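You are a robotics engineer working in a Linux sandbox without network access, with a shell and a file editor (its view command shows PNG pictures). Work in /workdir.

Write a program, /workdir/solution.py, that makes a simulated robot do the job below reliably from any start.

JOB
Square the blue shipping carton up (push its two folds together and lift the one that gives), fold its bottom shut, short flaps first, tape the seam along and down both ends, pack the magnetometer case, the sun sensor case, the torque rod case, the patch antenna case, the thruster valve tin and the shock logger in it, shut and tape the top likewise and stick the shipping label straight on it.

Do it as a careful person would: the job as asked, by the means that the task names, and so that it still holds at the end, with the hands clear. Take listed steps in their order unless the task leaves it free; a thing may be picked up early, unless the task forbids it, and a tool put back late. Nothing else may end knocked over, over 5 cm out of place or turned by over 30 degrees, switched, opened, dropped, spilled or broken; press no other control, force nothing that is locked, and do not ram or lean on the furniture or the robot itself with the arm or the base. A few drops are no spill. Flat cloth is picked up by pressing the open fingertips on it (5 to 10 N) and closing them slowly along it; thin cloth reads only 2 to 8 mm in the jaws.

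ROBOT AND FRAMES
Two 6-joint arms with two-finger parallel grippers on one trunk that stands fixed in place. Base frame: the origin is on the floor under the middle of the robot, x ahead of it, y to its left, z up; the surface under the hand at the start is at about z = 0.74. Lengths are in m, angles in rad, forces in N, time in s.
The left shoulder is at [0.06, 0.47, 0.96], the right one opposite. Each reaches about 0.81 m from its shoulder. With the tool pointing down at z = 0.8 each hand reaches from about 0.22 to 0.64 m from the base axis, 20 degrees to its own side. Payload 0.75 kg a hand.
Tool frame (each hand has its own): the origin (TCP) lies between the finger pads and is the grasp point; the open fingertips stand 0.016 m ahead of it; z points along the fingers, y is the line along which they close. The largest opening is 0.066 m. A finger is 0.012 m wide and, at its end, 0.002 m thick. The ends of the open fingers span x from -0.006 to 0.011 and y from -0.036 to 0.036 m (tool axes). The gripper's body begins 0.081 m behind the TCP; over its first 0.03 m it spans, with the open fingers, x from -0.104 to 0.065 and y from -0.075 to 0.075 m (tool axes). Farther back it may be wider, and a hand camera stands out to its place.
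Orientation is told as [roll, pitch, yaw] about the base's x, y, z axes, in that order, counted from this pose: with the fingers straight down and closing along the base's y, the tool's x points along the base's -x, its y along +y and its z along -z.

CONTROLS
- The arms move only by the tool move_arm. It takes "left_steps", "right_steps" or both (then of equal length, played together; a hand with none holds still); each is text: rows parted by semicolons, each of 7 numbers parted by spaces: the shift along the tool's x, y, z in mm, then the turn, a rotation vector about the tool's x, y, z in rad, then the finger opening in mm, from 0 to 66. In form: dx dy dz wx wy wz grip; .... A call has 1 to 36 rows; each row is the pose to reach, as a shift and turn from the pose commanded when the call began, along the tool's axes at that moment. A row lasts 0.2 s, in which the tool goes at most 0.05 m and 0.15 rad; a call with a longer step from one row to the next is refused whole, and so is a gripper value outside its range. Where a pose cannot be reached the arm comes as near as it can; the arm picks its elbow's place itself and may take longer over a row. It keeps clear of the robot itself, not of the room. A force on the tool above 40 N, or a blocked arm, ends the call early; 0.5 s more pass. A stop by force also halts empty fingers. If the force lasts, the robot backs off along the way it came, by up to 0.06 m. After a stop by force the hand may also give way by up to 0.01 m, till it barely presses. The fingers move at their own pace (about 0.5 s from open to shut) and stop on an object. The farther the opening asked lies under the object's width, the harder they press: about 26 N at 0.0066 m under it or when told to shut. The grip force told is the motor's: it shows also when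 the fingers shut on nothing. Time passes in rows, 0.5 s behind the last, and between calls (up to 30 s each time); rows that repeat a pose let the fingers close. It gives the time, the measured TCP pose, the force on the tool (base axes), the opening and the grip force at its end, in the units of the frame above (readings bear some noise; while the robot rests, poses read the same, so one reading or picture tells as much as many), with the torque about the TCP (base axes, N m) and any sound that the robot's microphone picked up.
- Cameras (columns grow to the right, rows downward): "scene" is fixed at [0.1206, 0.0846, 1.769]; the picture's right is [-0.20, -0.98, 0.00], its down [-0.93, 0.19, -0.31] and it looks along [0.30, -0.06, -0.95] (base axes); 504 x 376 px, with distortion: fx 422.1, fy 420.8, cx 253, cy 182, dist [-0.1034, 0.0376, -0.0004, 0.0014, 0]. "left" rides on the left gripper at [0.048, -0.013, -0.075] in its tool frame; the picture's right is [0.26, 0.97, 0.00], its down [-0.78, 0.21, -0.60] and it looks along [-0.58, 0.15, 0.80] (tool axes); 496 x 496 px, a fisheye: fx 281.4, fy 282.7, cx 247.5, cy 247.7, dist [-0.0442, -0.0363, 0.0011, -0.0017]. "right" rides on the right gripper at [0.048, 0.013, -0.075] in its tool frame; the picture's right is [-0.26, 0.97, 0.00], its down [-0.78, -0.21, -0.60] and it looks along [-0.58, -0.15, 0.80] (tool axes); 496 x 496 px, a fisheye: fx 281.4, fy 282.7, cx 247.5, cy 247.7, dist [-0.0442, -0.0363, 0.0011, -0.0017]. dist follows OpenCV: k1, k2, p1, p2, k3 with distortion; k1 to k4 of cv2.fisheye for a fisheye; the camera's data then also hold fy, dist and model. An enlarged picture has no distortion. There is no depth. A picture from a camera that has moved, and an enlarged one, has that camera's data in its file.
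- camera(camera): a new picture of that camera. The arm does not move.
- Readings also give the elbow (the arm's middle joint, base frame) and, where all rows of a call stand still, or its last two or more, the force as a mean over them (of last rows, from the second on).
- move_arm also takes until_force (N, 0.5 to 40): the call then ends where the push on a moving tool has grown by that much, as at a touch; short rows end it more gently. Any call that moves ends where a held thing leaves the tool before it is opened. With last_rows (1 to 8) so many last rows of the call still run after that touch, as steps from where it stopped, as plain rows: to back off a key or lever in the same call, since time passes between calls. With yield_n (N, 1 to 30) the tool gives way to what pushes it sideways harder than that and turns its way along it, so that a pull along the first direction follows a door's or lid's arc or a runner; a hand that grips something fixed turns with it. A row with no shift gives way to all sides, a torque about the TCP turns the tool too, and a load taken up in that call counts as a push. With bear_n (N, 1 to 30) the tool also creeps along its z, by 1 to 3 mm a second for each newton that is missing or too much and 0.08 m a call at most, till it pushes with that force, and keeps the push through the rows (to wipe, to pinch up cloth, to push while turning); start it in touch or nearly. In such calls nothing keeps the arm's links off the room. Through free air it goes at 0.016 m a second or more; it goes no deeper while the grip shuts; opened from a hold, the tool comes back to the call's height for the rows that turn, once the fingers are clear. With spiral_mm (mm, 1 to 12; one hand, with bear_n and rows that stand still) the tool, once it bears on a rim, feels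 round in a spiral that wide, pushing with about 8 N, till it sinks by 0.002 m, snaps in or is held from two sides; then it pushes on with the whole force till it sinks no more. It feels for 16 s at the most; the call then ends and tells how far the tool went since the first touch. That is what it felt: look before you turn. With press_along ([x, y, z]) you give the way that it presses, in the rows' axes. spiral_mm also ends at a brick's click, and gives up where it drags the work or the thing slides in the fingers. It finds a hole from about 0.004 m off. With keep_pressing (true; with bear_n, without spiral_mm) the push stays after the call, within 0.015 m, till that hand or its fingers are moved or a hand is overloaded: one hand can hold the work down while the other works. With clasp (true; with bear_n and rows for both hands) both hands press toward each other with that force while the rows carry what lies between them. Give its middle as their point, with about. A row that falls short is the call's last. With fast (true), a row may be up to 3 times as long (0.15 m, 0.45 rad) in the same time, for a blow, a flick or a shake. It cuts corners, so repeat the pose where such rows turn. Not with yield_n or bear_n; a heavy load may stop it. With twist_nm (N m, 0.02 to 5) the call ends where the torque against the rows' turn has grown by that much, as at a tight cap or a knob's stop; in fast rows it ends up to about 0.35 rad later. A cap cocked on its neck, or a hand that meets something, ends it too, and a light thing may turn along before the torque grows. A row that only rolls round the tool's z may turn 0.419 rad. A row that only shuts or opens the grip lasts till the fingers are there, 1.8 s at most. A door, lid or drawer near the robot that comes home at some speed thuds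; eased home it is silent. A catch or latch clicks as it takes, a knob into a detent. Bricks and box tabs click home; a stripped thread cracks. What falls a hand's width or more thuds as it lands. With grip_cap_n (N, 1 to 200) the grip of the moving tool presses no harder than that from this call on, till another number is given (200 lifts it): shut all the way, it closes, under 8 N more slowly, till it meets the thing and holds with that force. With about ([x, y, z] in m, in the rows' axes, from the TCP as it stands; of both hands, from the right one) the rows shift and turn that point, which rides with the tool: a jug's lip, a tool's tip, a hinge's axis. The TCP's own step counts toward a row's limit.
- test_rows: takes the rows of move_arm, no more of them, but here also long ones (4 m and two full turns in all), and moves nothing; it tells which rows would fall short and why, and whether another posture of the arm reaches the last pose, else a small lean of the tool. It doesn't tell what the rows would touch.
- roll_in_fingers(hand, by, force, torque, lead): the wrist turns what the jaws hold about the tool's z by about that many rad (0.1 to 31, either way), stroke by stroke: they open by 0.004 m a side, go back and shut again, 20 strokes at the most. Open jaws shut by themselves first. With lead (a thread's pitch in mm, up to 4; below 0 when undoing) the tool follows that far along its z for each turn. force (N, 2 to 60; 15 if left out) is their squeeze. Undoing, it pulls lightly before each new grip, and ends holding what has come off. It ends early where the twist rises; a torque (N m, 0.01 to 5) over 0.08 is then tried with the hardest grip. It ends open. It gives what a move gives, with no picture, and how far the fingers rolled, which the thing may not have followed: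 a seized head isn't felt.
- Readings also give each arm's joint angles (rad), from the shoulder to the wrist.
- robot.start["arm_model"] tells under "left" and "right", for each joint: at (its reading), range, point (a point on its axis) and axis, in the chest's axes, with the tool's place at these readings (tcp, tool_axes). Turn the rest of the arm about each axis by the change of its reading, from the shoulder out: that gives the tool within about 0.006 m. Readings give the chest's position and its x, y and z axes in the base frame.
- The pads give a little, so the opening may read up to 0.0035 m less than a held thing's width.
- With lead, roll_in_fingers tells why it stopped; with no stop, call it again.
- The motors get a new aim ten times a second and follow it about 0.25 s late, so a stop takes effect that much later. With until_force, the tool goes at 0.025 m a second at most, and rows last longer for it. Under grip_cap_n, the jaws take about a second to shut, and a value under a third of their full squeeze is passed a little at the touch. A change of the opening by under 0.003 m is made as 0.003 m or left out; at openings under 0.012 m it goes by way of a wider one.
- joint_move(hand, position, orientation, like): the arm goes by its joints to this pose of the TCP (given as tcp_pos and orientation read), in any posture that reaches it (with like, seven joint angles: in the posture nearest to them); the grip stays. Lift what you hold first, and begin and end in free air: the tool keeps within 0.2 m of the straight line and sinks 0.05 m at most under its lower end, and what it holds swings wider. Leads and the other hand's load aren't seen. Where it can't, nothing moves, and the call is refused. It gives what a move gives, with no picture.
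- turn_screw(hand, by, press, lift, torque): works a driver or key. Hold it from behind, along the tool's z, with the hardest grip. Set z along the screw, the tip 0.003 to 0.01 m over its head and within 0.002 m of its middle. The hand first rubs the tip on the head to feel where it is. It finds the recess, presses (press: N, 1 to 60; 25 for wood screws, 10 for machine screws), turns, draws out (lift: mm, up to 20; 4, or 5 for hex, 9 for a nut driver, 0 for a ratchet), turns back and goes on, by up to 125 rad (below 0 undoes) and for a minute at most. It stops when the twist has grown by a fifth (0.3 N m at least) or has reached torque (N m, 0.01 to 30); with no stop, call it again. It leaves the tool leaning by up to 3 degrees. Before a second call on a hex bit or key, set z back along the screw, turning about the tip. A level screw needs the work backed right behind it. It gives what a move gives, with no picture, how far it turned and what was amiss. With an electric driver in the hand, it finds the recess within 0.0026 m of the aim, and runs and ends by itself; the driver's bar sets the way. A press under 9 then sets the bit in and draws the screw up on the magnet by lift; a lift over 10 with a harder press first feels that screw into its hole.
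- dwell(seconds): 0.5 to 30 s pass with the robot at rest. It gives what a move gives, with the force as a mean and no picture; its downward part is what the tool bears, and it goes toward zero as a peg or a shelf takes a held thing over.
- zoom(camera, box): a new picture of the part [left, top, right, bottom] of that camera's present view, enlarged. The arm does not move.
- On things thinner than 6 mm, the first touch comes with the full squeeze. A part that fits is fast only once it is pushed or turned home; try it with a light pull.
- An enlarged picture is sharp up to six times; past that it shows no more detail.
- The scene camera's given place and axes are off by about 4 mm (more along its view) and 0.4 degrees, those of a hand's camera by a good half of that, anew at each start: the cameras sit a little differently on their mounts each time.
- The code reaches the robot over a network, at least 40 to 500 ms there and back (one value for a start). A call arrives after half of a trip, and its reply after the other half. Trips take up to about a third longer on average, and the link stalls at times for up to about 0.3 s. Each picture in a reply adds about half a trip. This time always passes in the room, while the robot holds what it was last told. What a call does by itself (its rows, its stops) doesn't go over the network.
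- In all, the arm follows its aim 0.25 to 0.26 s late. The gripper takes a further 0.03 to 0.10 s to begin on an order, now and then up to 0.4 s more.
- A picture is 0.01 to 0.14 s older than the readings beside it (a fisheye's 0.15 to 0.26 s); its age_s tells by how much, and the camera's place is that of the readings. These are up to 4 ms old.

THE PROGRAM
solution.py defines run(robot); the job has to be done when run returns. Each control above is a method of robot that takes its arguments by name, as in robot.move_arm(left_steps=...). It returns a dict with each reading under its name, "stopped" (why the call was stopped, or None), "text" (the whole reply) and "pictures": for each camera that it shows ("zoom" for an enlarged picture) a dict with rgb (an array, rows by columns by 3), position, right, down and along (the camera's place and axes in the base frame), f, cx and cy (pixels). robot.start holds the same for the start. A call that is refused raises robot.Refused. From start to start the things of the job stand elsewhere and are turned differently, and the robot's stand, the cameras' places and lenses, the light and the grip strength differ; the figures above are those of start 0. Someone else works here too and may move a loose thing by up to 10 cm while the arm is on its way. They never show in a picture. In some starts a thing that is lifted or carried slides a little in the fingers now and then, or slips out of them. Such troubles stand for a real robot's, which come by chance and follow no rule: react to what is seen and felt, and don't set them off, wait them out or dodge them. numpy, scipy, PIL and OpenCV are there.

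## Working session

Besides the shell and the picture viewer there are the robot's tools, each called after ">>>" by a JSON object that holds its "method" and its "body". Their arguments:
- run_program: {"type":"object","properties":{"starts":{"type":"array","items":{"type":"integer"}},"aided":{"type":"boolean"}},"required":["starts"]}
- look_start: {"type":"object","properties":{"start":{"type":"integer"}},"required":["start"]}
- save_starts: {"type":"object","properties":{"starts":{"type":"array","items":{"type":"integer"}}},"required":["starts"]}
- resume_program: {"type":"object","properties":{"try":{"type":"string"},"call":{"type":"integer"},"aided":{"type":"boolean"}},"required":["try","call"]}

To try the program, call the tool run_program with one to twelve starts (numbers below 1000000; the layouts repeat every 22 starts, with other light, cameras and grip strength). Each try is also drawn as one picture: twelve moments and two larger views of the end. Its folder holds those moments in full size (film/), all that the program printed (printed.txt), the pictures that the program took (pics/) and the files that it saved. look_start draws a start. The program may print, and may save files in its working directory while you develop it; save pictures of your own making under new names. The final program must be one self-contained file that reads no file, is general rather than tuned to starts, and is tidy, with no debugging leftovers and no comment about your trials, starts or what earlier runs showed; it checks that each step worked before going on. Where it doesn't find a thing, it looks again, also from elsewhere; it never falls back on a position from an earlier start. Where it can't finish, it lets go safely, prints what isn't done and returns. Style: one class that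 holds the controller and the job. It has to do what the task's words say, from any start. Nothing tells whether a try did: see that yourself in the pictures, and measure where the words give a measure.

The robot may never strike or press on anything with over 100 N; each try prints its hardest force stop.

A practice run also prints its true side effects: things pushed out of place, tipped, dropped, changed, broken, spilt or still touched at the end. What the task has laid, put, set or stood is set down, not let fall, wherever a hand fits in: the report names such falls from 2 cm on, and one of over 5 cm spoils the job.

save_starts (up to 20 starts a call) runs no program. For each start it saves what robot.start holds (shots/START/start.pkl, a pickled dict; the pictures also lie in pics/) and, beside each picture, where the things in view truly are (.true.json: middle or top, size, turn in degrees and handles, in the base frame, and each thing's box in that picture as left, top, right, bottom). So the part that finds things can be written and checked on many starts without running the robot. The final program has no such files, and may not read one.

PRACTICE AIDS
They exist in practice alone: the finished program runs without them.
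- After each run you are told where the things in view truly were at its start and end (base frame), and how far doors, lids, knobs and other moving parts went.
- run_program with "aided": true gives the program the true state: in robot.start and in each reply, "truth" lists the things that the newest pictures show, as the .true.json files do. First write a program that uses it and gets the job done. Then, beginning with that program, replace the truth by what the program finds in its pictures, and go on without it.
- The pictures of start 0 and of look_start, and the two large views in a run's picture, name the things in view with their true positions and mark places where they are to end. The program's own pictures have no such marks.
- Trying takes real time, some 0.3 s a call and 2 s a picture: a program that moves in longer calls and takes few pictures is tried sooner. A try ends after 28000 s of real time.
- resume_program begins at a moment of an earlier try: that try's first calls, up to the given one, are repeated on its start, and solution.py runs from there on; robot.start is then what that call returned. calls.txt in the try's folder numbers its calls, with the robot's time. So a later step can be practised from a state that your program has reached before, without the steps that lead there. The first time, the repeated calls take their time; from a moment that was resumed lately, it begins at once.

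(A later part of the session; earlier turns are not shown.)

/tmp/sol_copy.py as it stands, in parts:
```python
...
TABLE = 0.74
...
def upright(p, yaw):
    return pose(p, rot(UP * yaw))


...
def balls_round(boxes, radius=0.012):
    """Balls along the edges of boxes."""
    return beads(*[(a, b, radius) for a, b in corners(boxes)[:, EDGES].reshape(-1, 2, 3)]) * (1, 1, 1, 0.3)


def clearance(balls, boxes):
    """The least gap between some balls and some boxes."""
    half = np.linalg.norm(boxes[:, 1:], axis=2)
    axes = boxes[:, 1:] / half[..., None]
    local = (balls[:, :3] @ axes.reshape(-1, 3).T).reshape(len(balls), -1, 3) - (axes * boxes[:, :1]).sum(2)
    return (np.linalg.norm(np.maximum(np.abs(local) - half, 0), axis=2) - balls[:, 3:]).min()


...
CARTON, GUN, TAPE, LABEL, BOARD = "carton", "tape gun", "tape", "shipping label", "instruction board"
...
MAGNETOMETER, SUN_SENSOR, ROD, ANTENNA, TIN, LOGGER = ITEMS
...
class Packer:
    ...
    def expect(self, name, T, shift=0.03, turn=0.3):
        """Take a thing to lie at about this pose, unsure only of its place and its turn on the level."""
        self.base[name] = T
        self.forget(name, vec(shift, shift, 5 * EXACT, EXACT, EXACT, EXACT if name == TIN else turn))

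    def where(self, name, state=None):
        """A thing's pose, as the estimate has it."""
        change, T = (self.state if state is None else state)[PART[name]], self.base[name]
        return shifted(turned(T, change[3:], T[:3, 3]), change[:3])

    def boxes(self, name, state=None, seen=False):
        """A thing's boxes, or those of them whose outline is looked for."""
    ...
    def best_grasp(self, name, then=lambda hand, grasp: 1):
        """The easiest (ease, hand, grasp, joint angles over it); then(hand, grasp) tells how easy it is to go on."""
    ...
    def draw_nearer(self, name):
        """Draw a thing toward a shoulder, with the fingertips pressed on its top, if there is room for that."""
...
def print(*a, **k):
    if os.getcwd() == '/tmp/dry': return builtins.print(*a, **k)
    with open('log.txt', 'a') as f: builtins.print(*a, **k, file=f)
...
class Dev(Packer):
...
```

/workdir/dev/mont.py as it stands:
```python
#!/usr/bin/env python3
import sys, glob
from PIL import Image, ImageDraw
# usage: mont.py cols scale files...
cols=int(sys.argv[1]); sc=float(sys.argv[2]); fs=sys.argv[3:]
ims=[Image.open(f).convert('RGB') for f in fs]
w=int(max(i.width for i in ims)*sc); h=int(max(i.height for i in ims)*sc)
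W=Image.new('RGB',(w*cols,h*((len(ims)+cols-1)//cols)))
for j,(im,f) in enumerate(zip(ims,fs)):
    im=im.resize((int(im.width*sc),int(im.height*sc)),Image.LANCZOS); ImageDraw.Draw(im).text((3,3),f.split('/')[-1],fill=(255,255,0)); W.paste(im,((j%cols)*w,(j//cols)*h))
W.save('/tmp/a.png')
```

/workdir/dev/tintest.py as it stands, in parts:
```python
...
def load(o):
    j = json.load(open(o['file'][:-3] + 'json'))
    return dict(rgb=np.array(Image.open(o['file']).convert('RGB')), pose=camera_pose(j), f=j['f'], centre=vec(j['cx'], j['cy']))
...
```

```bash
cd /workdir/src; cat /tmp/an82.py; cat dev.py | head -130
```

```text
import sys,os,pickle
os.environ['DRY']='start16'
exec(open('/tmp/sol_copy.py').read())
os.makedirs('/tmp/dry',exist_ok=True); os.chdir('/tmp/dry')
s=Dev.__new__(Dev); s.__dict__.update(pickle.load(open('/workdir/runs/112_start82/s13.pkl','rb')))
print(s.fixtures['board'], s.where(LOGGER)[:3,3], s.edge)
print('gap item-board', clearance(balls_round(s.boxes(LOGGER)), s.fixtures['board']))
name=LOGGER; T=s.where(name)
for hand in HANDS:
  for pitch in (-45,-36,-24,24):
    for g in list(s.item_grasps(name,[pitch]))[:6]:
        H=T@g[0]; w=why(s,hand,[backed(H,0.085),H,shifted(backed(H,0.03),UP*0.03)],name,'table',opening=g[1]+0.018)
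        if w.count('lost')<2 and w: print(hand,pitch,w[:260])


import pickle, time
from PIL import Image
np.set_printoptions(precision=3, suppress=True, linewidth=200)
import builtins, os
def print(*a, **k):
    if os.getcwd() == '/tmp/dry': return builtins.print(*a, **k)
    with open('log.txt', 'a') as f: builtins.print(*a, **k, file=f)
NAMES = {'blue shipping carton': CARTON, 'red tape gun': GUN}
class Dev(Packer):
    def __init__(s, robot, resumed=False):
        s.n = 0; s.truth = {}; s.views = []; s.note(robot.start)
        if resumed: s.robot = robot; s.reading = robot.start
        else: super().__init__(robot)
    def note(s, r):
        for t in r.get('truth', []) or []: s.truth[NAMES.get(t['name'], t['name'].replace('blue shipping carton ', ''))] = t
    def call(s, control, **k):
        s.n += 1; r = super().call(control, **k); s.note(r)
        if 'heard' in r.get('text', ''): print('      <%d %s>' % (s.n, r.get('heard')))
        if 'out of reach' in r.get('text', ''): print('SHORT', s.n, [l for l in r['text'].split('\n') if 'out of reach' in l])
        if r.get('stopped'): s.show('STOP ' + str(r['stopped'])[:100])
        return r
    def show(s, tag=''):
        o = f"[{s.n}] t={s.reading['time']:.0f} {tag}"
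        for h in HANDS:
            o += f" | {h[0]} {s.at(h)[:3,3]} e{np.round(s.lag(h)*1000).astype(int)} F{np.round(s.reading[h+'_force']).astype(int)} g{s.gap(h)*1000:.1f}" + (f"/{s.reading[h+'_grip_force']:.0f}" if s.reading[h+'_grip_force'] > 2 else '')
        print(o)
    def save(s, name):
        pickle.dump({k: v for k, v in s.__dict__.items() if k not in ('robot', 'reading', 'views')}, open(name + '.pkl', 'wb')); print('checkpoint', name, 'call', s.n)
    def checkpoint(s, name): s.last = np.r_[s.reading['time'], s.reading['left_tcp_pos'], s.reading['right_tcp_pos']]; s.save(name)
    def restore(s, path):
        f = Packer.__new__(Packer); f.hold_still = lambda h: None
        try: Packer.__init__(f, s.robot)
        except Exception: pass
        del f.hold_still; s.__dict__.update(f.__dict__); s.__dict__.update(pickle.load(open(path, "rb")))
    def view(s, camera, points=None, margin=0.03):
        v = super().view(camera, points, margin); v['n'] = s.n; s.views.append(v); return v
    def drawn(s, name, view, state):
        v = dict(view, pose=s.true_camera(view, state)[0]); im = v['rgb'].copy(); im[v['hidden'] > 0] += np.uint8([25, 0, 0]) * (im[v['hidden'] > 0] < 200)
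        b = s.boxes(name, state, True); e, sh, _ = rim(v, b)
        for u in project(v, rim_points(b, e, sh)): cv2.circle(im, tuple(np.round(u * 8).astype(int).tolist()), 8, (0, 255, 0), -1, shift=3)
        return im
    def fit(s, name, view, reach, *a):
        r = super().fit(name, view, reach, *a); T = s.where(name, r[1])
        if getattr(s, 'quiet', 0): return r
        Image.fromarray(s.drawn(name, view, r[1])).save(f"f{view['n']:04d}_{name.split()[0]}.png")
        print(f"  [{view['n']}] fit {name.split()[0]} {view['camera']} {r[0]:.2f} {T[:3,3]} {math.degrees(azimuth(T[:3,0])):.1f}", np.round(np.degrees(r[1][PART[FOLDS]])) if name == CARTON else '', np.round(np.degrees(r[1][PART['zero', view['camera']]] + r[1][PART['play', view['camera']]]), 1) if view['camera'] in HANDS else '')
        return r
    def shot(s, name, cam=SCENE, p=None, r=0.22):
        v = s.view(cam, p, r)
        if name: Image.fromarray(v['rgb']).save(name + '.png')
        return v
    def told(s, tag=''):
        c = s.truth.get(CARTON); g = s.truth.get(GUN)
        print(tag, 'truth', c and (c['centre'], c['yaw'], c['tilt']), ' '.join(''.join(w[0] for w in k.split()) + f"={v['now']:.0f}" for k, v in s.truth.items() if 'now' in v), *(('gun', g['centre'], g['yaw'], g['tilt']) if g and getattr(s, 'gunlog', 0) else ()))
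    def rep(s, name=None, p=(0.38, -0.02, 0.9), r=0.22): s.show(); s.shot(name, SCENE, p, r); s.told(name or '')
    def move(s, paths, speed=0.15, rest=0, **o):
        r = super().move(paths, speed, rest, **o); s.show('mv'); return r
    def easiest(s, what, *a, **k):
        r = super().easiest(what, *a, **k); print('  easiest', what, r[0], {h: np.round(q, 1) for h, q in r[1].items()}); return r
import traceback, re, glob, json
def stages(robot, *steps, load=None):
    s = Dev(robot, bool(load))
    if load:
        st = re.search(r'start(\d+)', os.environ.get('DRY', '') or os.getcwd()); st = st and st.group(1)
        for f in sorted(glob.glob(f'/workdir/runs/*/{load}.pkl'))[::-1]:
            d = pickle.load(open(f, 'rb'))
            if os.environ.get('DRY') and f'start{st}/' in f or not os.environ.get('DRY') and np.allclose(d['last'][1:], np.r_[robot.start['left_tcp_pos'], robot.start['right_tcp_pos']], atol=0.002) and abs(d['last'][0] - robot.start['time']) < 31: s.restore(f); print('from', f); break
        else: raise SystemExit('no checkpoint')
        if os.environ.get('DRY'): s.call('dwell', seconds=0.5)
    try:
        for i, step in enumerate(steps):
            print('==', getattr(step, '__name__', step)); s.whys = 0 if i == len(steps) - 1 - int(os.environ.get('BACK', 0)) or not os.environ.get('DRY') else 99
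            if isinstance(step, str) and step[0] == '>': s.last = np.r_[s.reading['time'], s.reading['left_tcp_pos'], s.reading['right_tcp_pos']]; s.save(step[1:])
            elif isinstance(step, str): getattr(s, step)(); s.told()
            else: step(s); s.told()
    except Exception: print(traceback.format_exc()[-900:])
    s.show('end'); return s
def why(s, hand, poses, *but, opening=None):
    o = []
    for q in postures(hand, poses[0]):
        w = dict(room=9, reach=9, bend=9, gap=(9, ''))
        for i, T in enumerate(poses):
            q = solve(hand, T, q)
            if q is None: w['lost'] = i; break
            b = arm_balls(hand, q, s.grip[hand] if opening is None else opening, *s.held[hand])
            g = min([(round(clearance(b, x), 3), n[:6], i) for n, x in {**s.fixtures, **{n: s.boxes(n) for n in s.base}}.items() if n not in but])
            w.update(room=round(min(w['room'], joint_room(q)), 2), reach=round(min(w['reach'], spare_reach(hand, T)), 3), bend=round(min(w['bend'], abs(q[4])), 2), gap=min(w['gap'], g))
        o.append(str(w).replace('np.float64', ''))
    return ' || '.join(o)
def brief(c): return [brief(v) for v in c] if isinstance(c, tuple) else c if isinstance(c, str) else 'T' if np.ndim(c) > 1 else np.round(c, 3).tolist()
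def easiest_dev(s, what, choices, paths, *but, **k):
    choices = list(choices)
    try: r = Packer.easiest(s, what, choices, paths, *but, **k)
    except Failed:
        if k.get('least') or not what and not os.environ.get('THEN') or os.environ.get('WHAT', '') not in what: raise
        s.whys = getattr(s, 'whys', 0) + 1
        for c in choices[::1 + len(choices) // int(os.environ.get('WHY', 4))] * (s.whys <= int(os.environ.get('WHYS', 0 if os.environ.get('DRY') else 2))):
            for h, p in paths(c).items(): print('   why', brief(c), h, why(s, h, p, *but, opening=k.get('opening')))
        raise
    if not what: return r
    e = {h: round(rehearse(h, p, s.room(h, *HANDS, *but, opening=k.get('opening'), laden=k.get('laden', True)), r[1][h])[0], 2) for h, p in paths(r[0]).items()}
    s.lines = getattr(s, 'lines', {}); s.lines[what, tuple(r[1])] = ('  easiest', what, brief(r[0]), {h[0]: (float(e[h]), np.round(q, 1).tolist()) for h, q in r[1].items()}); return r
Dev.easiest = easiest_dev

def travel_dev(s, *a, **k):
    for l in getattr(s, 'lines', {}).values(): print(*l)
    s.lines = {}; return Packer.travel(s, *a, **k)
Dev.travel = travel_dev

def upper_side_dev(s, T):
    r = Packer.upper_side(s, T); view = s.views[-1]
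    middle = upright((*placed(T, s.hull())[0, 0, :2], TABLE + 0.18), azimuth(T[:3, 0]))
    top = apply(middle, level_grid((-0.09, -0.066), (0.09, 0.066), 0.003, 0))
    print('  UPPER', r, 'expected', round(T[2, 2]), [round(float(sample(likeness(name, view), project(view, top)).mean()), 3) for name in (TAPE, LABEL)])
    return r
Dev.upper_side = upper_side_dev

def looks_like_dev(s, name, points, camera=SCENE, margin=0.03):
    r = Packer.looks_like(s, name, points, camera, margin)
    if name != TAPE and not os.environ.get('DRY'):
        v = s.views[-1]; im = v['rgb'].copy(); like = likeness(name, v)
        for u in project(v, points): cv2.circle(im, tuple(np.round(u * 8).astype(int).tolist()), 8, (0, 255, 0), -1, shift=3)
        Image.fromarray(np.hstack([im, np.uint8(np.dstack([like * 255] * 3))])).save(f"k{s.n:04d}_{name.split()[0]}.png"); print('  LIKE', s.n, name, camera, '%.2f' % r.mean())
    return r
Dev.looks_like = looks_like_dev
```

```bash
cd /workdir/src; cat > /tmp/an82b.py <<'E'
import sys,os,pickle
os.environ['DRY']='start16'
exec(open('/tmp/sol_copy.py').read())
os.makedirs('/tmp/dry',exist_ok=True); os.chdir('/tmp/dry')
s=Dev.__new__(Dev); s.__dict__.update(pickle.load(open('/workdir/runs/112_start82/s13.pkl','rb')))
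n=len(s.state); s.state=np.r_[s.state,np.zeros(6)]; D=np.eye(n+6); D[:n,:n]=s.doubt; s.doubt=D
del s.fixtures['board']; F=pickle.load(open('/tmp/feet.pkl','rb'))[16]; s.expect(BOARD,upright((*F[:2],TABLE+.002),F[2]))
print(s.where(LOGGER)[:3,3], clearance(balls_round(s.boxes(LOGGER)), s.boxes(BOARD)), s.where(CARTON)[:3,3])
print(s.best_grasp(LOGGER)[:2])
s.park=lambda *a:None
def tr(*a,**k): raise SystemExit('would draw')
s.travel=tr
s.draw_nearer(LOGGER); print('no draw')
E
python3 /tmp/an82b.py; tail -30 /workdir/runs/112_start82/log.txt | cut -c1-220 | head -5; grep -n "Mishap" /workdir/runs/112_start82/log.txt
```

```text
[0.669 0.116 0.75 ] 0.02011740986454227 [0.354 0.039 0.792]
(np.float64(0.2355644380953607), 'left')
[425] t=968 mv | l [0.32  0.058 0.78 ] e[-2  0  1] F[ 1 -1  1] g47.3/30 | r [ 0.149 -0.61   1.041] e[-2  1 -2] F[0 0 0] g63.8
[426] t=969 mv | l [0.32  0.058 0.767] e[-2  0  0] F[0 2 2] g47.3/30 | r [ 0.149 -0.61   1.042] e[-2  1 -1] F[ 1 -1  0] g63.8
[428] t=972 mv | l [0.321 0.057 0.806] e[-1 -1  0] F[ 1  0 -3] g60.2 | r [ 0.149 -0.61   1.042] e[-2  1 -1] F[0 0 0] g63.8
  LIKE 430 carton left 0.16
[431] t=977 mv | l [0.317 0.052 0.977] e[ 0 -1  0] F[ 1  0 -3] g60.2 | r [ 0.149 -0.61   1.042] e[-2  1 -1] F[1 0 0] g63.8
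415:Mishap: the shock logger isn't between the fingers.
420:Mishap: there is no room to take the shock logger.
423:Mishap: there is no room to take the shock logger.
426:Mishap: there is no room to take the shock logger.would draw
```

```bash
cd /workdir/runs; grep -l "tape gun slipped" */log.txt | while read f; do d=$(dirname $f); n=$(grep -c "tape gun slipped" $f); echo "$d n=$n drop=$(grep -c PLAN $f) $(grep -h 'Mishap' $f | sed 's/Mishap: //' | cut -c1-40 | uniq | head -5 | tr '\n' '|')"; done; ls 112_start92 | head -80 | tr '\n' ' '; ls 112_start92/film
```

```text
096_start9 n=1 drop=0 the tape gun slipped out of the right ha|the tape gun is nowhere to be seen.|
100_start0 n=1 drop=0 something is in the way of the magnetome|the sun sensor case isn't between the fi|the shock logger slipped out of the left|the tape gun slipped out of the right ha|there is no room to swing the tape gun.|
103_start0 n=1 drop=1 the tape gun slipped out of the right ha|
103_start1 n=1 drop=1 the tape gun slipped out of the right ha|there is no room to reach the tape gun.|
103_start11 n=1 drop=1 the tape gun slipped out of the right ha|the tape gun doesn't lie right side up.|
103_start2 n=1 drop=1 the tape gun slipped out of the right ha|the tape gun doesn't lie right side up.|
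103_start3 n=1 drop=1 the tape gun slipped out of the right ha|the tape gun is nowhere to be seen.|
103_start4 n=1 drop=1 the tape gun slipped out of the right ha|the tape gun doesn't lie right side up.|
103_start5 n=1 drop=1 the tape gun slipped out of the right ha|the tape gun doesn't lie right side up.|
103_start8 n=1 drop=1 the tape gun slipped out of the right ha|
107_start61 n=1 drop=0 the tape gun slipped out of the right ha|the tape gun doesn't lie right side up.|
110_start0 n=1 drop=1 the tape gun slipped out of the right ha|the tape gun is nowhere to be seen.|there is no room to take the tape gun up|
110_start11 n=3 drop=3 the tape gun slipped out of the right ha|
110_start2 n=3 drop=3 the tape gun slipped out of the right ha|
110_start4 n=1 drop=1 the tape gun slipped out of the right ha|there is no room to take the tape gun up|
110_start5 n=3 drop=3 the tape gun slipped out of the right ha|
111_start66 n=1 drop=0 the tape gun slipped out of the right ha|
111_start70 n=1 drop=0 the tape gun slipped out of the right ha|the tape gun is nowhere to be seen.|
112_start80 n=1 drop=0 the tape gun slipped out of the right ha|
112_start83 n=1 drop=0 the tape gun slipped out of the right ha|
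112_start92 n=1 drop=0 the tape gun slipped out of the right ha|the tape gun is nowhere to be seen.|
calls.txt f0006_carton.png f0009_magnetometer.png f0010_sun.png f0011_torque.png f0012_patch.png f0013_thruster.png f0014_shock.png f0016_tape.png f0017_shipping.png f0020_carton.png f0023_carton.png f0026_carton.png f0029_carton.png f0033_carton.png f0036_carton.png f0039_carton.png f0042_carton.png f0044_magnetometer.png f0044_patch.png f0044_shock.png f0044_sun.png f0044_tape.png f0044_thruster.png f0044_torque.png f0045_thruster.png f0051_torque.png f0052_carton.png f0056_carton.png f0058_carton.png f0069_carton.png f0073_carton.png f0075_carton.png f0086_carton.png f0087_magnetometer.png f0087_patch.png f0087_shock.png f0087_sun.png f0087_tape.png f0087_thruster.png f0087_torque.png f0088_torque.png f0089_patch.png f0090_thruster.png f0094_carton.png f0096_carton.png f0106_carton.png f0107_carton.png f0111_carton.png f0113_carton.png f0120_carton.png f0121_magnetometer.png f0121_patch.png f0121_shock.png f0121_sun.png f0121_tape.png f0121_thruster.png f0121_torque.png f0122_magnetometer.png f0123_torque.png f0124_patch.png f0125_thruster.png f0129_carton.png f0131_carton.png f0141_carton.png f0145_carton.png f0147_carton.png f0153_carton.png f0154_tape.png f0157_tape.png f0166_tape.png f0174_carton.png f0178_carton.png f0180_carton.png f0186_carton.png f0188_tape.png f0189_tape.png f0190_tape.png f0191_tape.png f0193_tape.png 00_0s.png
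01_30s.png
02_69s.png
03_101s.png
04_139s.png
05_180s.png
06_277s.png
07_347s.png
08_441s.png
09_552s.png
10_763s.png
11_861s.png
```

```bash
cd /workdir/runs; grep -n -B14 -A3 "tape gun slipped" 112_start92/log.txt | cut -c1-200; for d in 112_start80 112_start83 111_start66 111_start70 107_start61 100_start0 096_start9; do echo "--- $d"; grep -B3 "tape gun slipped" $d/log.txt | cut -c1-250| sed 's/| l [^|]*//' ; done; ls 112_start92 | tail -30 | tr '\n' ' '; ls 112_start92/pics | tail
```

```text
142-[149] t=358 mv | l [ 0.327 -0.085  0.931] e[ 4 -7 17] F[ 3 -4 14] g0.0/23 | r [ 0.364 -0.198  0.931] e[0 4 7] F[3 6 5] g0.0/24
143-[150] t=362 mv | l [ 0.289 -0.093  0.933] e[13 -8 43] F[ 4  6 18] g65.3 | r [ 0.364 -0.198  0.931] e[0 3 7] F[2 3 2] g0.0/24
144-[151] t=363 mv | l [ 0.287 -0.094  0.933] e[12 -9 43] F[ 3  4 19] g65.6 | r [ 0.34  -0.231  1.011] e[-1  1  0] F[ 0  0 -4] g0.0/24
145-  [153] fit carton scene 0.95 [ 0.328 -0.12   0.876] 149.5 [91. 91. 90. 90. 90.] 
146-  [154] fit tape scene 0.70 [ 0.474 -0.373  0.769] -8.5  
147-  easiest reach the tape gun T {'r': (0.64, [0.2, 0.2, 1.9, -0.0, 1.0, -2.8])}
148-  [157] fit tape right 0.77 [ 0.474 -0.37   0.769] -8.5  [ 0.5 -0.2  0.3 -1.4 -0.9 -4.3]
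149-[158] t=380 mv | l [ 0.287 -0.095  0.933] e[ 11 -10  43] F[ 3  1 21] g65.6 | r [ 0.424 -0.381  0.758] e[-1 -1 -1] F[2 0 2] g40.0
150-[161] t=388 mv | l [ 0.286 -0.095  0.933] e[ 11 -10  43] F[ 3  2 20] g65.6 | r [ 0.475 -0.388  0.889] e[-2  0 -4] F[-6  0 -4] g21.8/11
151-[163] t=393 mv | l [ 0.286 -0.095  0.933] e[ 11 -10  43] F[ 4  1 21] g65.6 | r [ 0.514 -0.393  0.915] e[0 0 2] F[-8 -1 -1] g21.8/32
152-[164] t=395 mv | l [ 0.286 -0.095  0.933] e[ 11 -10  43] F[ 3  1 21] g65.6 | r [ 0.505 -0.393  0.944] e[ 2 -1  1] F[-2  0 -7] g21.8/32
153-  [166] fit tape right 0.76 [ 0.537 -0.381  0.911] -9.8  [ 0.4 -0.3  0.4 -1.4 -0.8 -4.3]
154-      <167 thud>
155-[167] t=402 STOP stopped in row 22 (right hand): the held thing left the tool; the commanded pose is now the measured | l [ 0.288 -0.096  0.935] e[ 12 -11  45] F[0 3 4] g65.6 | r [ 0.36  -0.449  1
156:Mishap: the tape gun slipped out of the right hand.
157-[171] t=407 mv | l [ 0.282 -0.092  1.005] e[ 1  0 -1] F[ 1  1 -3] g65.6 | r [ 0.36  -0.449  1.106] e[0 0 2] F[2 1 1] g40.0
158-  easiest reach the tape gun T {'r': (0.67, [0.2, 0.2, 1.9, -0.0, 1.0, -2.8])}
159-  [174] fit carton scene 0.77 [ 0.328 -0.122  0.876] 148.8 [92. 93. 90. 90. 90.] 
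--- 112_start80
  [531] fit tape right 0.77 [ 0.468 -0.312  0.906] -3.6  [ 0.4 -0.1  0.1 -0.  -1.  -2. ]
[532] t=1268 mv | r [ 0.413 -0.326  0.884] e[3 0 1] F[ 6  2 -3] g21.8/32
[534] t=1272 STOP stopped in row 10 (right hand): the held thing left the tool; the commanded pose is now the measured | r [ 0.379 -0.324  0.825] e[ 5  0 70] F[ 0 -1  3] g4.1
Mishap: the tape gun slipped out of the right hand.
--- 112_start83
  [486] fit tape right 0.79 [ 0.441 -0.493  0.769] 33.7  [-1.1 -0.4  0.7  2.5  0.4 -2. ]
[487] t=1167 mv | r [ 0.41  -0.532  0.76 ] e[-2  2  1] F[1 0 2] g39.9
[490] t=1175 STOP stopped in row 15 (right hand): the held thing left the tool; the commanded pose is now the measured | r [ 0.423 -0.528  0.848] e[-32 -22 -45] F[-1  0  0] g0.0/26
Mishap: the tape gun slipped out of the right hand.
--- 111_start66
  [230] fit tape right 0.02 [ 0.445 -0.384  0.916] 28.1  [-0.1  0.4 -0.6  1.2  1.6  1.7]
  [232] fit tape right 0.02 [ 0.446 -0.384  0.915] 27.9  [-0.1  0.4 -0.6  1.1  1.6  1.7]
[233] t=602 STOP stopped in row 1 (right hand): the held thing left the tool; the commanded pose is now the measured  | r [ 0.429 -0.412  0.944] e[23 12 62] F[0 0 3] g0.0/16
Mishap: the tape gun slipped out of the right hand.
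--- 111_start70
checkpoint s14 call 494
== 15 put the tape gun back
[495] t=1279 STOP stopped in row 4 (right hand): the held thing left the tool; the commanded pose is now the measured  | r [ 0.544 -0.228  1.087] e[ 71 158 145] F[3 0 0] g0.0/16
Mishap: the tape gun slipped out of the right hand.
--- 107_start61
  [476] fit tape right 0.80 [ 0.493 -0.462  0.91 ] 32.7  [-0.9 -0.3  0.6  2.5  0.6 -2.1]
      <477 thud>
[477] t=1188 STOP stopped in row 36 (right hand): the held thing left the tool; the commanded pose is now the measured | r [ 0.384 -0.47   1.015] e[-167 -243  -28] F[-1  0 -2] g0.0/26
Mishap: the tape gun slipped out of the right hand.
--- 100_start0
[481] t=1234 mv | r [ 0.37  -0.441  0.759] e[-2  2 -1] F[2 0 2] g40.0
[484] t=1241 STOP stopped in row 16 (right hand): the held thing left the tool; the commanded pose is now the measured | r [ 0.385 -0.435  0.848] e[-33 -15 -45] F[0 0 0] g4.2
[485] t=1242 mv | r [ 0.385 -0.435  0.848] e[0 0 0] F[ 0  1 -1] g0.0/14
Mishap: the tape gun slipped out of the right hand.
--- 096_start9
checkpoint s5 call 220
== 6 put the tape gun down
[221] t=565 STOP stopped in row 10 (right hand): the held thing left the tool; the commanded pose is now the measured | r [ 0.42  -0.426  1.052] e[-52  53 101] F[ 0  0 -1] g0.0/26
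Mishap: the tape gun slipped out of the right hand.
f0429_tape.png f0431_tape.png f0436_tape.png f0438_tape.png f0443_tape.png f0445_tape.png f0447_tape.png f0449_tape.png f0460_tape.png f0462_tape.png f0467_tape.png f0469_tape.png f0471_tape.png f0473_tape.png f0481_tape.png f0482_tape.png f0483_tape.png f0484_tape.png film film.png log.txt pics printed.txt s0.pkl s1.pkl s2.pkl s3.pkl s4.pkl s5.pkl solution.py 527_zoom.json
527_zoom.png
528_zoom.json
528_zoom.png
530_zoom.json
530_zoom.png
531_zoom.json
531_zoom.png
532_zoom.json
532_zoom.png
```

```bash
cd /workdir/runs; python3 /workdir/dev/mont.py 3 1.0 112_start92/f0188_tape.png 112_start92/f0189_tape.png 112_start92/film/07_347s.png 112_start92/film/08_441s.png; echo
```

```text
(no output)
```

View /tmp/a.png

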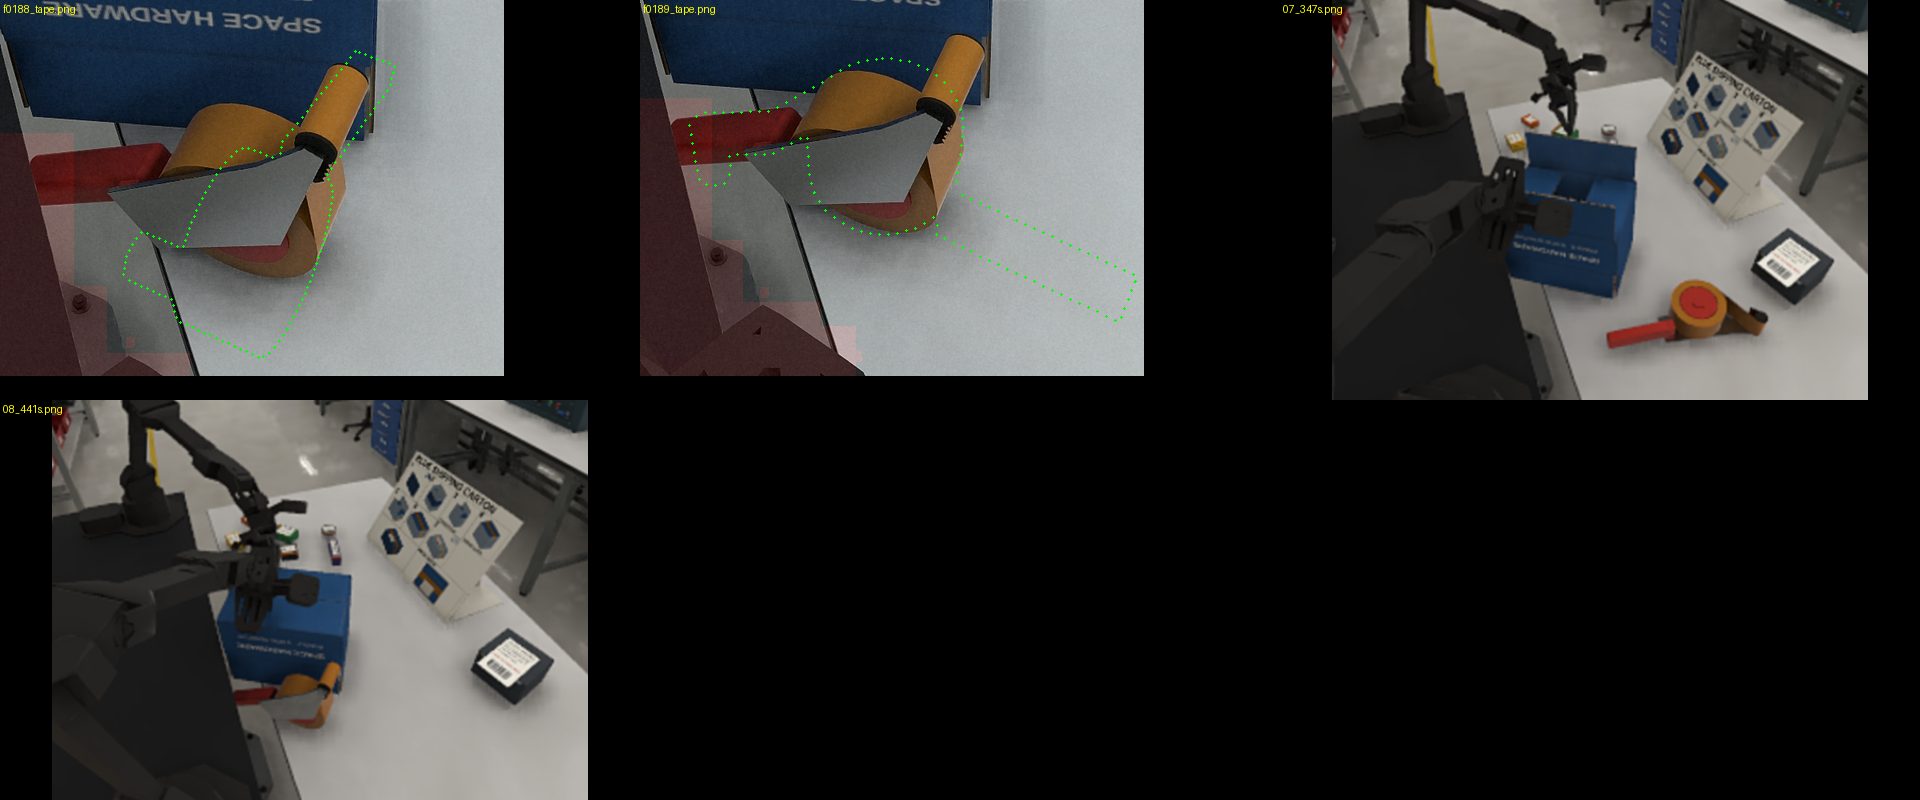

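>>> {"method": "run_program", "body": {"starts": [20,21,100,101,102,103,104,105,106,107,110,118]}}

```text
start 20: the program ran to its end; ended at 801 s after 429 calls; force stops 1, the hardest at 44 N; side effects: none; picture: runs/113_start20/film.png
truly, at the start (base frame, m): blue shipping carton middle [0.289, 0.018, 0.742], turned -76.0 degrees; magnetometer case middle [0.463, 0.297, 0.754], turned -53.0 degrees; blue shipping carton inside top [0.245, 0.007, 0.828], turned -76.0 degrees; sun sensor case middle [0.333, 0.276, 0.753], turned -154.0 degrees; torque rod case middle [0.591, 0.309, 0.754], turned 17.0 degrees; patch antenna case middle [0.527, 0.196, 0.751], turned -44.0 degrees; thruster valve tin middle [0.522, 0.037, 0.756], turned -171.0 degrees; shock logger middle [0.4, 0.415, 0.75], turned -13.0 degrees; shipping label middle [0.677, -0.356, 0.815], turned -88.0 degrees; blue shipping carton back wall middle [0.33, -0.147, 0.752], turned to 178.0 degrees (shut 90.0, open 0.0); blue shipping carton left wall middle [0.28, 0.052, 0.749], turned to 2.0 degrees (shut 90.0, open 0.0); blue shipping carton left top flap middle [0.367, 0.074, 0.749], turned to 0.0 degrees (shut 90.0, open 0.0); blue shipping carton front bottom flap middle [0.198, -0.005, 0.742], turned to 0.0 degrees (shut 90.0, open 0.0); blue shipping carton left bottom flap middle [0.193, 0.031, 0.749], turned to 0.0 degrees (shut 90.0, open 0.0); blue shipping carton back bottom flap middle [0.239, -0.169, 0.752], turned to 0.0 degrees (shut 90.0, open 0.0); blue shipping carton front top flap middle [0.38, 0.041, 0.742], turned to 0.0 degrees (shut 90.0, open 0.0)
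truly, at the end (base frame, m): blue shipping carton middle [0.429, -0.108, 0.763], turned -162.0 degrees; magnetometer case middle [0.428, 0.013, 0.754], turned -52.0 degrees; blue shipping carton inside top [0.411, -0.073, 0.852], turned -162.0 degrees; sun sensor case middle [0.281, 0.317, 0.753], turned -82.0 degrees; torque rod case middle [0.592, 0.311, 0.754], turned 15.0 degrees; patch antenna case middle [0.542, 0.249, 0.751], turned -20.0 degrees; thruster valve tin middle [0.544, 0.402, 0.756], turned -180.0 degrees; shock logger middle [0.355, 0.467, 0.75], turned 38.0 degrees; shipping label middle [0.677, -0.356, 0.815], turned -88.0 degrees
truly, parts that move: blue shipping carton back wall turns from 90 (shut) to 0 (open) degrees: 178 at the start, 174.6 to 178 on the way, 178 at the end; blue shipping carton left wall turns from 90 (shut) to 0 (open) degrees: 2 at the start, 2 to 5.4 on the way, 2 at the end; blue shipping carton left top flap turns from 90 (shut) to 0 (open) degrees: 0 at the start, -0.5 to 0.2 on the way, -0.5 at the end; blue shipping carton front bottom flap turns from 90 (shut) to 0 (open) degrees: 0 at the start, -0.6 to 1.4 on the way, 1.4 at the end; blue shipping carton left bottom flap turns from 90 (shut) to 0 (open) degrees: 0 at the start, -1 to 2.2 on the way, -1 at the end; blue shipping carton back bottom flap turns from 90 (shut) to 0 (open) degrees: 0 at the start, -0.5 to 1.6 on the way, 1.6 at the end; blue shipping carton front top flap turns from 90 (shut) to 0 (open) degrees: 0 at the start, 0 to 0.9 on the way, 0.9 at the end; blue shipping carton back top flap turns from 90 (shut) to 0 (open) degrees: 0 at the start, -1.4 to 0.4 on the way, -1.4 at the end
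NOT DONE square the carton up

start 21: the program ran to its end; ended at 286 s after 156 calls; force stops 1, the hardest at 44 N; side effects: ship compass on the floor; ship logger on the floor; ship patch on the floor; picture: runs/113_start21/film.png
truly, at the start (base frame, m): blue shipping carton middle [0.449, -0.066, 0.742], turned -106.0 degrees; magnetometer case middle [0.417, 0.339, 0.754], turned -151.0 degrees; blue shipping carton inside top [0.406, -0.053, 0.828], turned -106.0 degrees; sun sensor case middle [0.548, 0.326, 0.753], turned 133.0 degrees; torque rod case middle [0.59, 0.104, 0.754], turned -58.0 degrees; patch antenna case middle [0.491, 0.129, 0.751], turned 123.0 degrees; thruster valve tin middle [0.309, 0.13, 0.756], turned 179.0 degrees; shock logger middle [0.399, 0.216, 0.75], turned 135.0 degrees; shipping label middle [0.776, -0.412, 0.815], turned -110.0 degrees; blue shipping carton back bottom flap middle [0.311, -0.202, 0.752], turned to 0.0 degrees (shut 90.0, open 0.0); blue shipping carton front bottom flap middle [0.359, -0.039, 0.742], turned to 0.0 degrees (shut 90.0, open 0.0); blue shipping carton back wall middle [0.401, -0.229, 0.752], turned to 178.0 degrees (shut 90.0, open 0.0); blue shipping carton left bottom flap middle [0.373, -0.007, 0.749], turned to 0.0 degrees (shut 90.0, open 0.0); blue shipping carton left wall middle [0.459, -0.032, 0.749], turned to 2.0 degrees (shut 90.0, open 0.0); blue shipping carton back top flap middle [0.491, -0.255, 0.752], turned to 0.0 degrees (shut 90.0, open 0.0); blue shipping carton front top flap middle [0.539, -0.092, 0.742], turned to 0.0 degrees (shut 90.0, open 0.0)
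truly, at the end (base frame, m): blue shipping carton middle [0.554, 0.374, 0.742], turned -88.0 degrees; magnetometer case middle [0.293, -0.286, 0.014], turned 179.0 degrees; blue shipping carton inside top [0.509, 0.373, 0.829], turned -88.0 degrees; sun sensor case middle [0.278, -0.291, 0.753], turned 84.0 degrees; torque rod case middle [0.594, -0.006, 0.754], turned 24.0 degrees; patch antenna case middle [-0.618, -0.938, 0.011], turned -44.0 degrees; thruster valve tin middle [0.304, 0.299, 0.756], turned -128.0 degrees; shock logger middle [1.252, -0.026, 0.01], turned 47.0 degrees; shipping label middle [0.776, -0.412, 0.815], turned -110.0 degrees; red tape gun middle [0.43, -0.495, 0.769], turned -9.0 degrees
truly, parts that move: blue shipping carton back bottom flap turns from 90 (shut) to 0 (open) degrees: 0 at the start, -1.3 to 2.3 on the way, 0.7 at the end; blue shipping carton front bottom flap turns from 90 (shut) to 0 (open) degrees: 0 at the start, -0.7 to 0 on the way, -0.6 at the end; blue shipping carton back wall turns from 90 (shut) to 0 (open) degrees: 178 at the start, 177.2 to 178 on the way, 177.4 at the end; blue shipping carton left bottom flap turns from 90 (shut) to 0 (open) degrees: 0 at the start, 0 to 0 on the way, 0 at the end; blue shipping carton left wall turns from 90 (shut) to 0 (open) degrees: 2 at the start, 2 to 2.8 on the way, 2.6 at the end; blue shipping carton back top flap turns from 90 (shut) to 0 (open) degrees: 0 at the start, 0 to 0 on the way, 0 at the end; blue shipping carton front top flap turns from 90 (shut) to 0 (open) degrees: 0 at the start, 0 to 0.2 on the way, 0.2 at the end; blue shipping carton left top flap turns from 90 (shut) to 0 (open) degrees: 0 at the start, 0 to 0 on the way, 0 at the end
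NOT DONE square the carton up

start 100: the program ran to its end; ended at 1561 s after 556 calls; force stops 0; side effects: none; picture: runs/113_start100/film.png
truly, at the start (base frame, m): blue shipping carton middle [0.42, 0.055, 0.742], turned -90.0 degrees; magnetometer case middle [0.663, 0.275, 0.754], turned -92.0 degrees; blue shipping carton inside top [0.375, 0.055, 0.828], turned -90.0 degrees; sun sensor case middle [0.514, 0.262, 0.753], turned -75.0 degrees; torque rod case middle [0.603, 0.081, 0.754], turned 78.0 degrees; patch antenna case middle [0.407, 0.405, 0.751], turned 53.0 degrees; thruster valve tin middle [0.539, 0.415, 0.756], turned -114.0 degrees; shock logger middle [0.29, 0.425, 0.75], turned 98.0 degrees; shipping label middle [0.685, -0.35, 0.815], turned -90.0 degrees; blue shipping carton back bottom flap middle [0.326, -0.115, 0.752], turned to 0.0 degrees (shut 90.0, open 0.0); blue shipping carton front bottom flap middle [0.326, 0.055, 0.742], turned to 0.0 degrees (shut 90.0, open 0.0); blue shipping carton back wall middle [0.42, -0.115, 0.752], turned to 178.0 degrees (shut 90.0, open 0.0); blue shipping carton left bottom flap middle [0.33, 0.09, 0.749], turned to 0.0 degrees (shut 90.0, open 0.0); blue shipping carton left wall middle [0.42, 0.09, 0.749], turned to 2.0 degrees (shut 90.0, open 0.0); blue shipping carton back top flap middle [0.514, -0.115, 0.752], turned to 0.0 degrees (shut 90.0, open 0.0); blue shipping carton front top flap middle [0.514, 0.055, 0.742], turned to 0.0 degrees (shut 90.0, open 0.0)
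truly, at the end (base frame, m): blue shipping carton middle [0.391, -0.025, 0.792], turned -32.0 degrees; magnetometer case middle [0.424, -0.107, 0.761], turned -37.0 degrees; blue shipping carton inside top [0.345, -0.099, 0.748], turned -32.0 degrees; sun sensor case middle [0.375, -0.049, 0.756], turned 146.0 degrees; patch antenna case middle [0.297, -0.022, 0.758], turned 64.0 degrees; thruster valve tin middle [0.315, -0.125, 0.759], turned -59.0 degrees; shock logger middle [0.257, -0.081, 0.757], turned -37.0 degrees; shipping label middle [0.318, -0.13, 0.845], turned 58.0 degrees
truly, parts that move: blue shipping carton back bottom flap turns from 90 (shut) to 0 (open) degrees: 0 at the start, -0.5 to 90.3 on the way, 90 at the end; blue shipping carton front bottom flap turns from 90 (shut) to 0 (open) degrees: 0 at the start, 0 to 90.3 on the way, 90 at the end; blue shipping carton back wall turns from 90 (shut) to 0 (open) degrees: 178 at the start, 45 to 178 on the way, 89.3 at the end; blue shipping carton left bottom flap turns from 90 (shut) to 0 (open) degrees: 0 at the start, 0 to 150.5 on the way, 89.7 at the end; blue shipping carton left wall turns from 90 (shut) to 0 (open) degrees: 2 at the start, 2 to 92.1 on the way, 90.7 at the end; blue shipping carton back top flap turns from 90 (shut) to 0 (open) degrees: 0 at the start, -0.8 to 90.3 on the way, 90 at the end; blue shipping carton front top flap turns from 90 (shut) to 0 (open) degrees: 0 at the start, -0.1 to 90.3 on the way, 90.2 at the end; blue shipping carton left top flap turns from 90 (shut) to 0 (open) degrees: 0 at the start, 0 to 143.6 on the way, 89.9 at the end

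start 101: the program ran to its end; ended at 1795 s after 647 calls; force stops 0; side effects: none; picture: runs/113_start101/film.png
truly, at the start (base frame, m): blue shipping carton middle [0.42, -0.145, 0.742], turned -90.0 degrees; magnetometer case middle [0.44, 0.094, 0.754], turned -1.0 degrees; blue shipping carton inside top [0.375, -0.145, 0.828], turned -90.0 degrees; sun sensor case middle [0.282, 0.02, 0.753], turned 94.0 degrees; torque rod case middle [0.677, -0.176, 0.754], turned 80.0 degrees; patch antenna case middle [0.598, -0.082, 0.751], turned 155.0 degrees; thruster valve tin middle [0.552, 0.23, 0.756], turned 157.0 degrees; shock logger middle [0.469, 0.225, 0.75], turned 51.0 degrees; shipping label middle [0.685, -0.55, 0.815], turned -90.0 degrees; blue shipping carton back bottom flap middle [0.326, -0.315, 0.752], turned to 0.0 degrees (shut 90.0, open 0.0); blue shipping carton back wall middle [0.42, -0.315, 0.752], turned to 178.0 degrees (shut 90.0, open 0.0); blue shipping carton front bottom flap middle [0.326, -0.145, 0.742], turned to 0.0 degrees (shut 90.0, open 0.0); blue shipping carton left bottom flap middle [0.33, -0.11, 0.749], turned to 0.0 degrees (shut 90.0, open 0.0); blue shipping carton left wall middle [0.42, -0.11, 0.749], turned to 2.0 degrees (shut 90.0, open 0.0); blue shipping carton back top flap middle [0.514, -0.315, 0.752], turned to 0.0 degrees (shut 90.0, open 0.0); blue shipping carton front top flap middle [0.514, -0.145, 0.742], turned to 0.0 degrees (shut 90.0, open 0.0)
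truly, at the end (base frame, m): blue shipping carton middle [0.392, -0.025, 0.792], turned -32.0 degrees; magnetometer case middle [0.429, -0.109, 0.761], turned 145.0 degrees; blue shipping carton inside top [0.347, -0.099, 0.748], turned -32.0 degrees; sun sensor case middle [0.368, -0.061, 0.758], turned -34.0 degrees; patch antenna case middle [0.299, -0.02, 0.758], turned -122.0 degrees; thruster valve tin middle [0.32, -0.117, 0.759], turned -176.0 degrees; shock logger middle [0.268, -0.077, 0.757], turned -30.0 degrees; shipping label middle [0.326, -0.13, 0.846], turned 58.0 degrees; red tape gun middle [0.431, -0.568, 0.769], turned 6.0 degrees
truly, parts that move: blue shipping carton back bottom flap turns from 90 (shut) to 0 (open) degrees: 0 at the start, -0.4 to 90.3 on the way, 90 at the end; blue shipping carton back wall turns from 90 (shut) to 0 (open) degrees: 178 at the start, 45 to 178 on the way, 89.2 at the end; blue shipping carton front bottom flap turns from 90 (shut) to 0 (open) degrees: 0 at the start, -0.1 to 90.3 on the way, 90 at the end; blue shipping carton left bottom flap turns from 90 (shut) to 0 (open) degrees: 0 at the start, 0 to 149.6 on the way, 89.7 at the end; blue shipping carton left wall turns from 90 (shut) to 0 (open) degrees: 2 at the start, 2 to 92.1 on the way, 90.8 at the end; blue shipping carton back top flap turns from 90 (shut) to 0 (open) degrees: 0 at the start, -1.7 to 90.3 on the way, 89.9 at the end; blue shipping carton front top flap turns from 90 (shut) to 0 (open) degrees: 0 at the start, -1.4 to 90.3 on the way, 90.1 at the end; blue shipping carton left top flap turns from 90 (shut) to 0 (open) degrees: 0 at the start, 0 to 143.6 on the way, 89.9 at the end

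start 102: the program ran to its end; ended at 1468 s after 598 calls; force stops 0; side effects: none; picture: runs/113_start102/film.png
truly, at the start (base frame, m): blue shipping carton middle [0.348, 0.043, 0.742], turned -75.0 degrees; magnetometer case middle [0.558, 0.055, 0.754], turned -70.0 degrees; blue shipping carton inside top [0.305, 0.031, 0.828], turned -75.0 degrees; sun sensor case middle [0.383, 0.255, 0.753], turned -149.0 degrees; torque rod case middle [0.477, 0.344, 0.754], turned 107.0 degrees; patch antenna case middle [0.612, 0.171, 0.751], turned -87.0 degrees; thruster valve tin middle [0.632, 0.355, 0.756], turned 150.0 degrees; shock logger middle [0.368, 0.363, 0.75], turned -15.0 degrees; shipping label middle [0.734, -0.352, 0.815], turned -64.0 degrees; blue shipping carton front bottom flap middle [0.257, 0.019, 0.742], turned to 0.0 degrees (shut 90.0, open 0.0); blue shipping carton left bottom flap middle [0.252, 0.054, 0.749], turned to 0.0 degrees (shut 90.0, open 0.0); blue shipping carton back bottom flap middle [0.301, -0.145, 0.752], turned to 0.0 degrees (shut 90.0, open 0.0); blue shipping carton left wall middle [0.339, 0.077, 0.749], turned to 2.0 degrees (shut 90.0, open 0.0); blue shipping carton back wall middle [0.391, -0.121, 0.752], turned to 178.0 degrees (shut 90.0, open 0.0); blue shipping carton left top flap middle [0.426, 0.1, 0.749], turned to 0.0 degrees (shut 90.0, open 0.0); blue shipping carton front top flap middle [0.438, 0.067, 0.742], turned to 0.0 degrees (shut 90.0, open 0.0)
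truly, at the end (base frame, m): blue shipping carton middle [0.388, -0.021, 0.792], turned -31.0 degrees; magnetometer case middle [0.425, -0.094, 0.761], turned -29.0 degrees; sun sensor case middle [0.358, -0.053, 0.758], turned 149.0 degrees; torque rod case middle [0.384, -0.153, 0.761], turned 155.0 degrees; thruster valve tin middle [0.313, -0.114, 0.761], turned 22.0 degrees; shock logger middle [0.26, -0.077, 0.757], turned -37.0 degrees; shipping label middle [0.318, -0.127, 0.845], turned 60.0 degrees
truly, parts that move: blue shipping carton front bottom flap turns from 90 (shut) to 0 (open) degrees: 0 at the start, 0 to 90.3 on the way, 90 at the end; blue shipping carton left bottom flap turns from 90 (shut) to 0 (open) degrees: 0 at the start, -0.1 to 148.6 on the way, 89.7 at the end; blue shipping carton back bottom flap turns from 90 (shut) to 0 (open) degrees: 0 at the start, -0.4 to 90.3 on the way, 90 at the end; blue shipping carton left wall turns from 90 (shut) to 0 (open) degrees: 2 at the start, 2 to 95.5 on the way, 90.8 at the end; blue shipping carton back wall turns from 90 (shut) to 0 (open) degrees: 178 at the start, 45 to 178 on the way, 89.2 at the end; blue shipping carton left top flap turns from 90 (shut) to 0 (open) degrees: 0 at the start, 0 to 143.6 on the way, 89.9 at the end; blue shipping carton front top flap turns from 90 (shut) to 0 (open) degrees: 0 at the start, -1.1 to 90.3 on the way, 90.2 at the end; blue shipping carton back top flap turns from 90 (shut) to 0 (open) degrees: 0 at the start, -2.8 to 90.3 on the way, 90 at the end

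start 103: the program ran to its end; ended at 1592 s after 619 calls; force stops 0; side effects: none; picture: runs/113_start103/film.png
truly, at the start (base frame, m): blue shipping carton middle [0.405, 0.02, 0.742], turned -92.0 degrees; magnetometer case middle [0.405, 0.212, 0.754], turned -92.0 degrees; blue shipping carton inside top [0.36, 0.021, 0.828], turned -92.0 degrees; sun sensor case middle [0.32, 0.284, 0.753], turned -23.0 degrees; torque rod case middle [0.588, 0.131, 0.754], turned -102.0 degrees; patch antenna case middle [0.434, 0.302, 0.751], turned -161.0 degrees; thruster valve tin middle [0.581, 0.307, 0.756], turned -88.0 degrees; shock logger middle [0.387, 0.394, 0.75], turned 103.0 degrees; shipping label middle [0.674, -0.364, 0.815], turned -60.0 degrees; blue shipping carton back bottom flap middle [0.306, -0.147, 0.752], turned to 0.0 degrees (shut 90.0, open 0.0); blue shipping carton back wall middle [0.4, -0.15, 0.752], turned to 178.0 degrees (shut 90.0, open 0.0); blue shipping carton front bottom flap middle [0.311, 0.022, 0.742], turned to 0.0 degrees (shut 90.0, open 0.0); blue shipping carton left bottom flap middle [0.316, 0.057, 0.749], turned to 0.0 degrees (shut 90.0, open 0.0); blue shipping carton left wall middle [0.406, 0.055, 0.749], turned to 2.0 degrees (shut 90.0, open 0.0); blue shipping carton back top flap middle [0.493, -0.153, 0.752], turned to 0.0 degrees (shut 90.0, open 0.0); blue shipping carton front top flap middle [0.499, 0.017, 0.742], turned to 0.0 degrees (shut 90.0, open 0.0)
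truly, at the end (base frame, m): blue shipping carton middle [0.39, -0.029, 0.792], turned -31.0 degrees; magnetometer case middle [0.425, -0.107, 0.761], turned -35.0 degrees; blue shipping carton inside top [0.345, -0.103, 0.748], turned -31.0 degrees; sun sensor case middle [0.361, -0.063, 0.758], turned -31.0 degrees; torque rod case middle [0.379, -0.163, 0.761], turned -29.0 degrees; patch antenna case middle [0.295, -0.021, 0.758], turned -115.0 degrees; thruster valve tin middle [0.312, -0.126, 0.761], turned -35.0 degrees; shock logger middle [0.26, -0.086, 0.757], turned -29.0 degrees; shipping label middle [0.324, -0.136, 0.845], turned 59.0 degrees
truly, parts that move: blue shipping carton back bottom flap turns from 90 (shut) to 0 (open) degrees: 0 at the start, 0 to 90.3 on the way, 90 at the end; blue shipping carton back wall turns from 90 (shut) to 0 (open) degrees: 178 at the start, 45 to 178 on the way, 89.2 at the end; blue shipping carton front bottom flap turns from 90 (shut) to 0 (open) degrees: 0 at the start, 0 to 90.3 on the way, 90 at the end; blue shipping carton left bottom flap turns from 90 (shut) to 0 (open) degrees: 0 at the start, 0 to 149.7 on the way, 89.7 at the end; blue shipping carton left wall turns from 90 (shut) to 0 (open) degrees: 2 at the start, 2 to 95.7 on the way, 90.8 at the end; blue shipping carton back top flap turns from 90 (shut) to 0 (open) degrees: 0 at the start, -0.3 to 90.3 on the way, 90 at the end; blue shipping carton front top flap turns from 90 (shut) to 0 (open) degrees: 0 at the start, 0 to 90.3 on the way, 90.2 at the end; blue shipping carton left top flap turns from 90 (shut) to 0 (open) degrees: 0 at the start, 0 to 143.6 on the way, 89.9 at the end

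start 104: the program ran to its end; ended at 1455 s after 650 calls; force stops 0; side effects: none; picture: runs/113_start104/film.png
truly, at the start (base frame, m): magnetometer case middle [0.435, 0.313, 0.754], turned -99.0 degrees; blue shipping carton inside top [0.375, -0.105, 0.828], turned -82.0 degrees; sun sensor case middle [0.38, 0.136, 0.753], turned -87.0 degrees; torque rod case middle [0.483, 0.124, 0.754], turned 68.0 degrees; patch antenna case middle [0.617, -0.072, 0.751], turned 44.0 degrees; thruster valve tin middle [0.297, 0.206, 0.756], turned -136.0 degrees; shock logger middle [0.641, 0.111, 0.75], turned 110.0 degrees; shipping label middle [0.647, -0.507, 0.815], turned -89.0 degrees; blue shipping carton back wall middle [0.441, -0.267, 0.752], turned to 178.0 degrees (shut 90.0, open 0.0); blue shipping carton back top flap middle [0.534, -0.255, 0.752], turned to 0.0 degrees (shut 90.0, open 0.0); blue shipping carton back bottom flap middle [0.348, -0.28, 0.752], turned to 0.0 degrees (shut 90.0, open 0.0); blue shipping carton front top flap middle [0.512, -0.087, 0.742], turned to 0.0 degrees (shut 90.0, open 0.0); blue shipping carton left wall middle [0.414, -0.064, 0.749], turned to 2.0 degrees (shut 90.0, open 0.0); blue shipping carton front bottom flap middle [0.326, -0.111, 0.742], turned to 0.0 degrees (shut 90.0, open 0.0); blue shipping carton left top flap middle [0.503, -0.052, 0.749], turned to 0.0 degrees (shut 90.0, open 0.0); blue shipping carton left bottom flap middle [0.325, -0.076, 0.749], turned to 0.0 degrees (shut 90.0, open 0.0)
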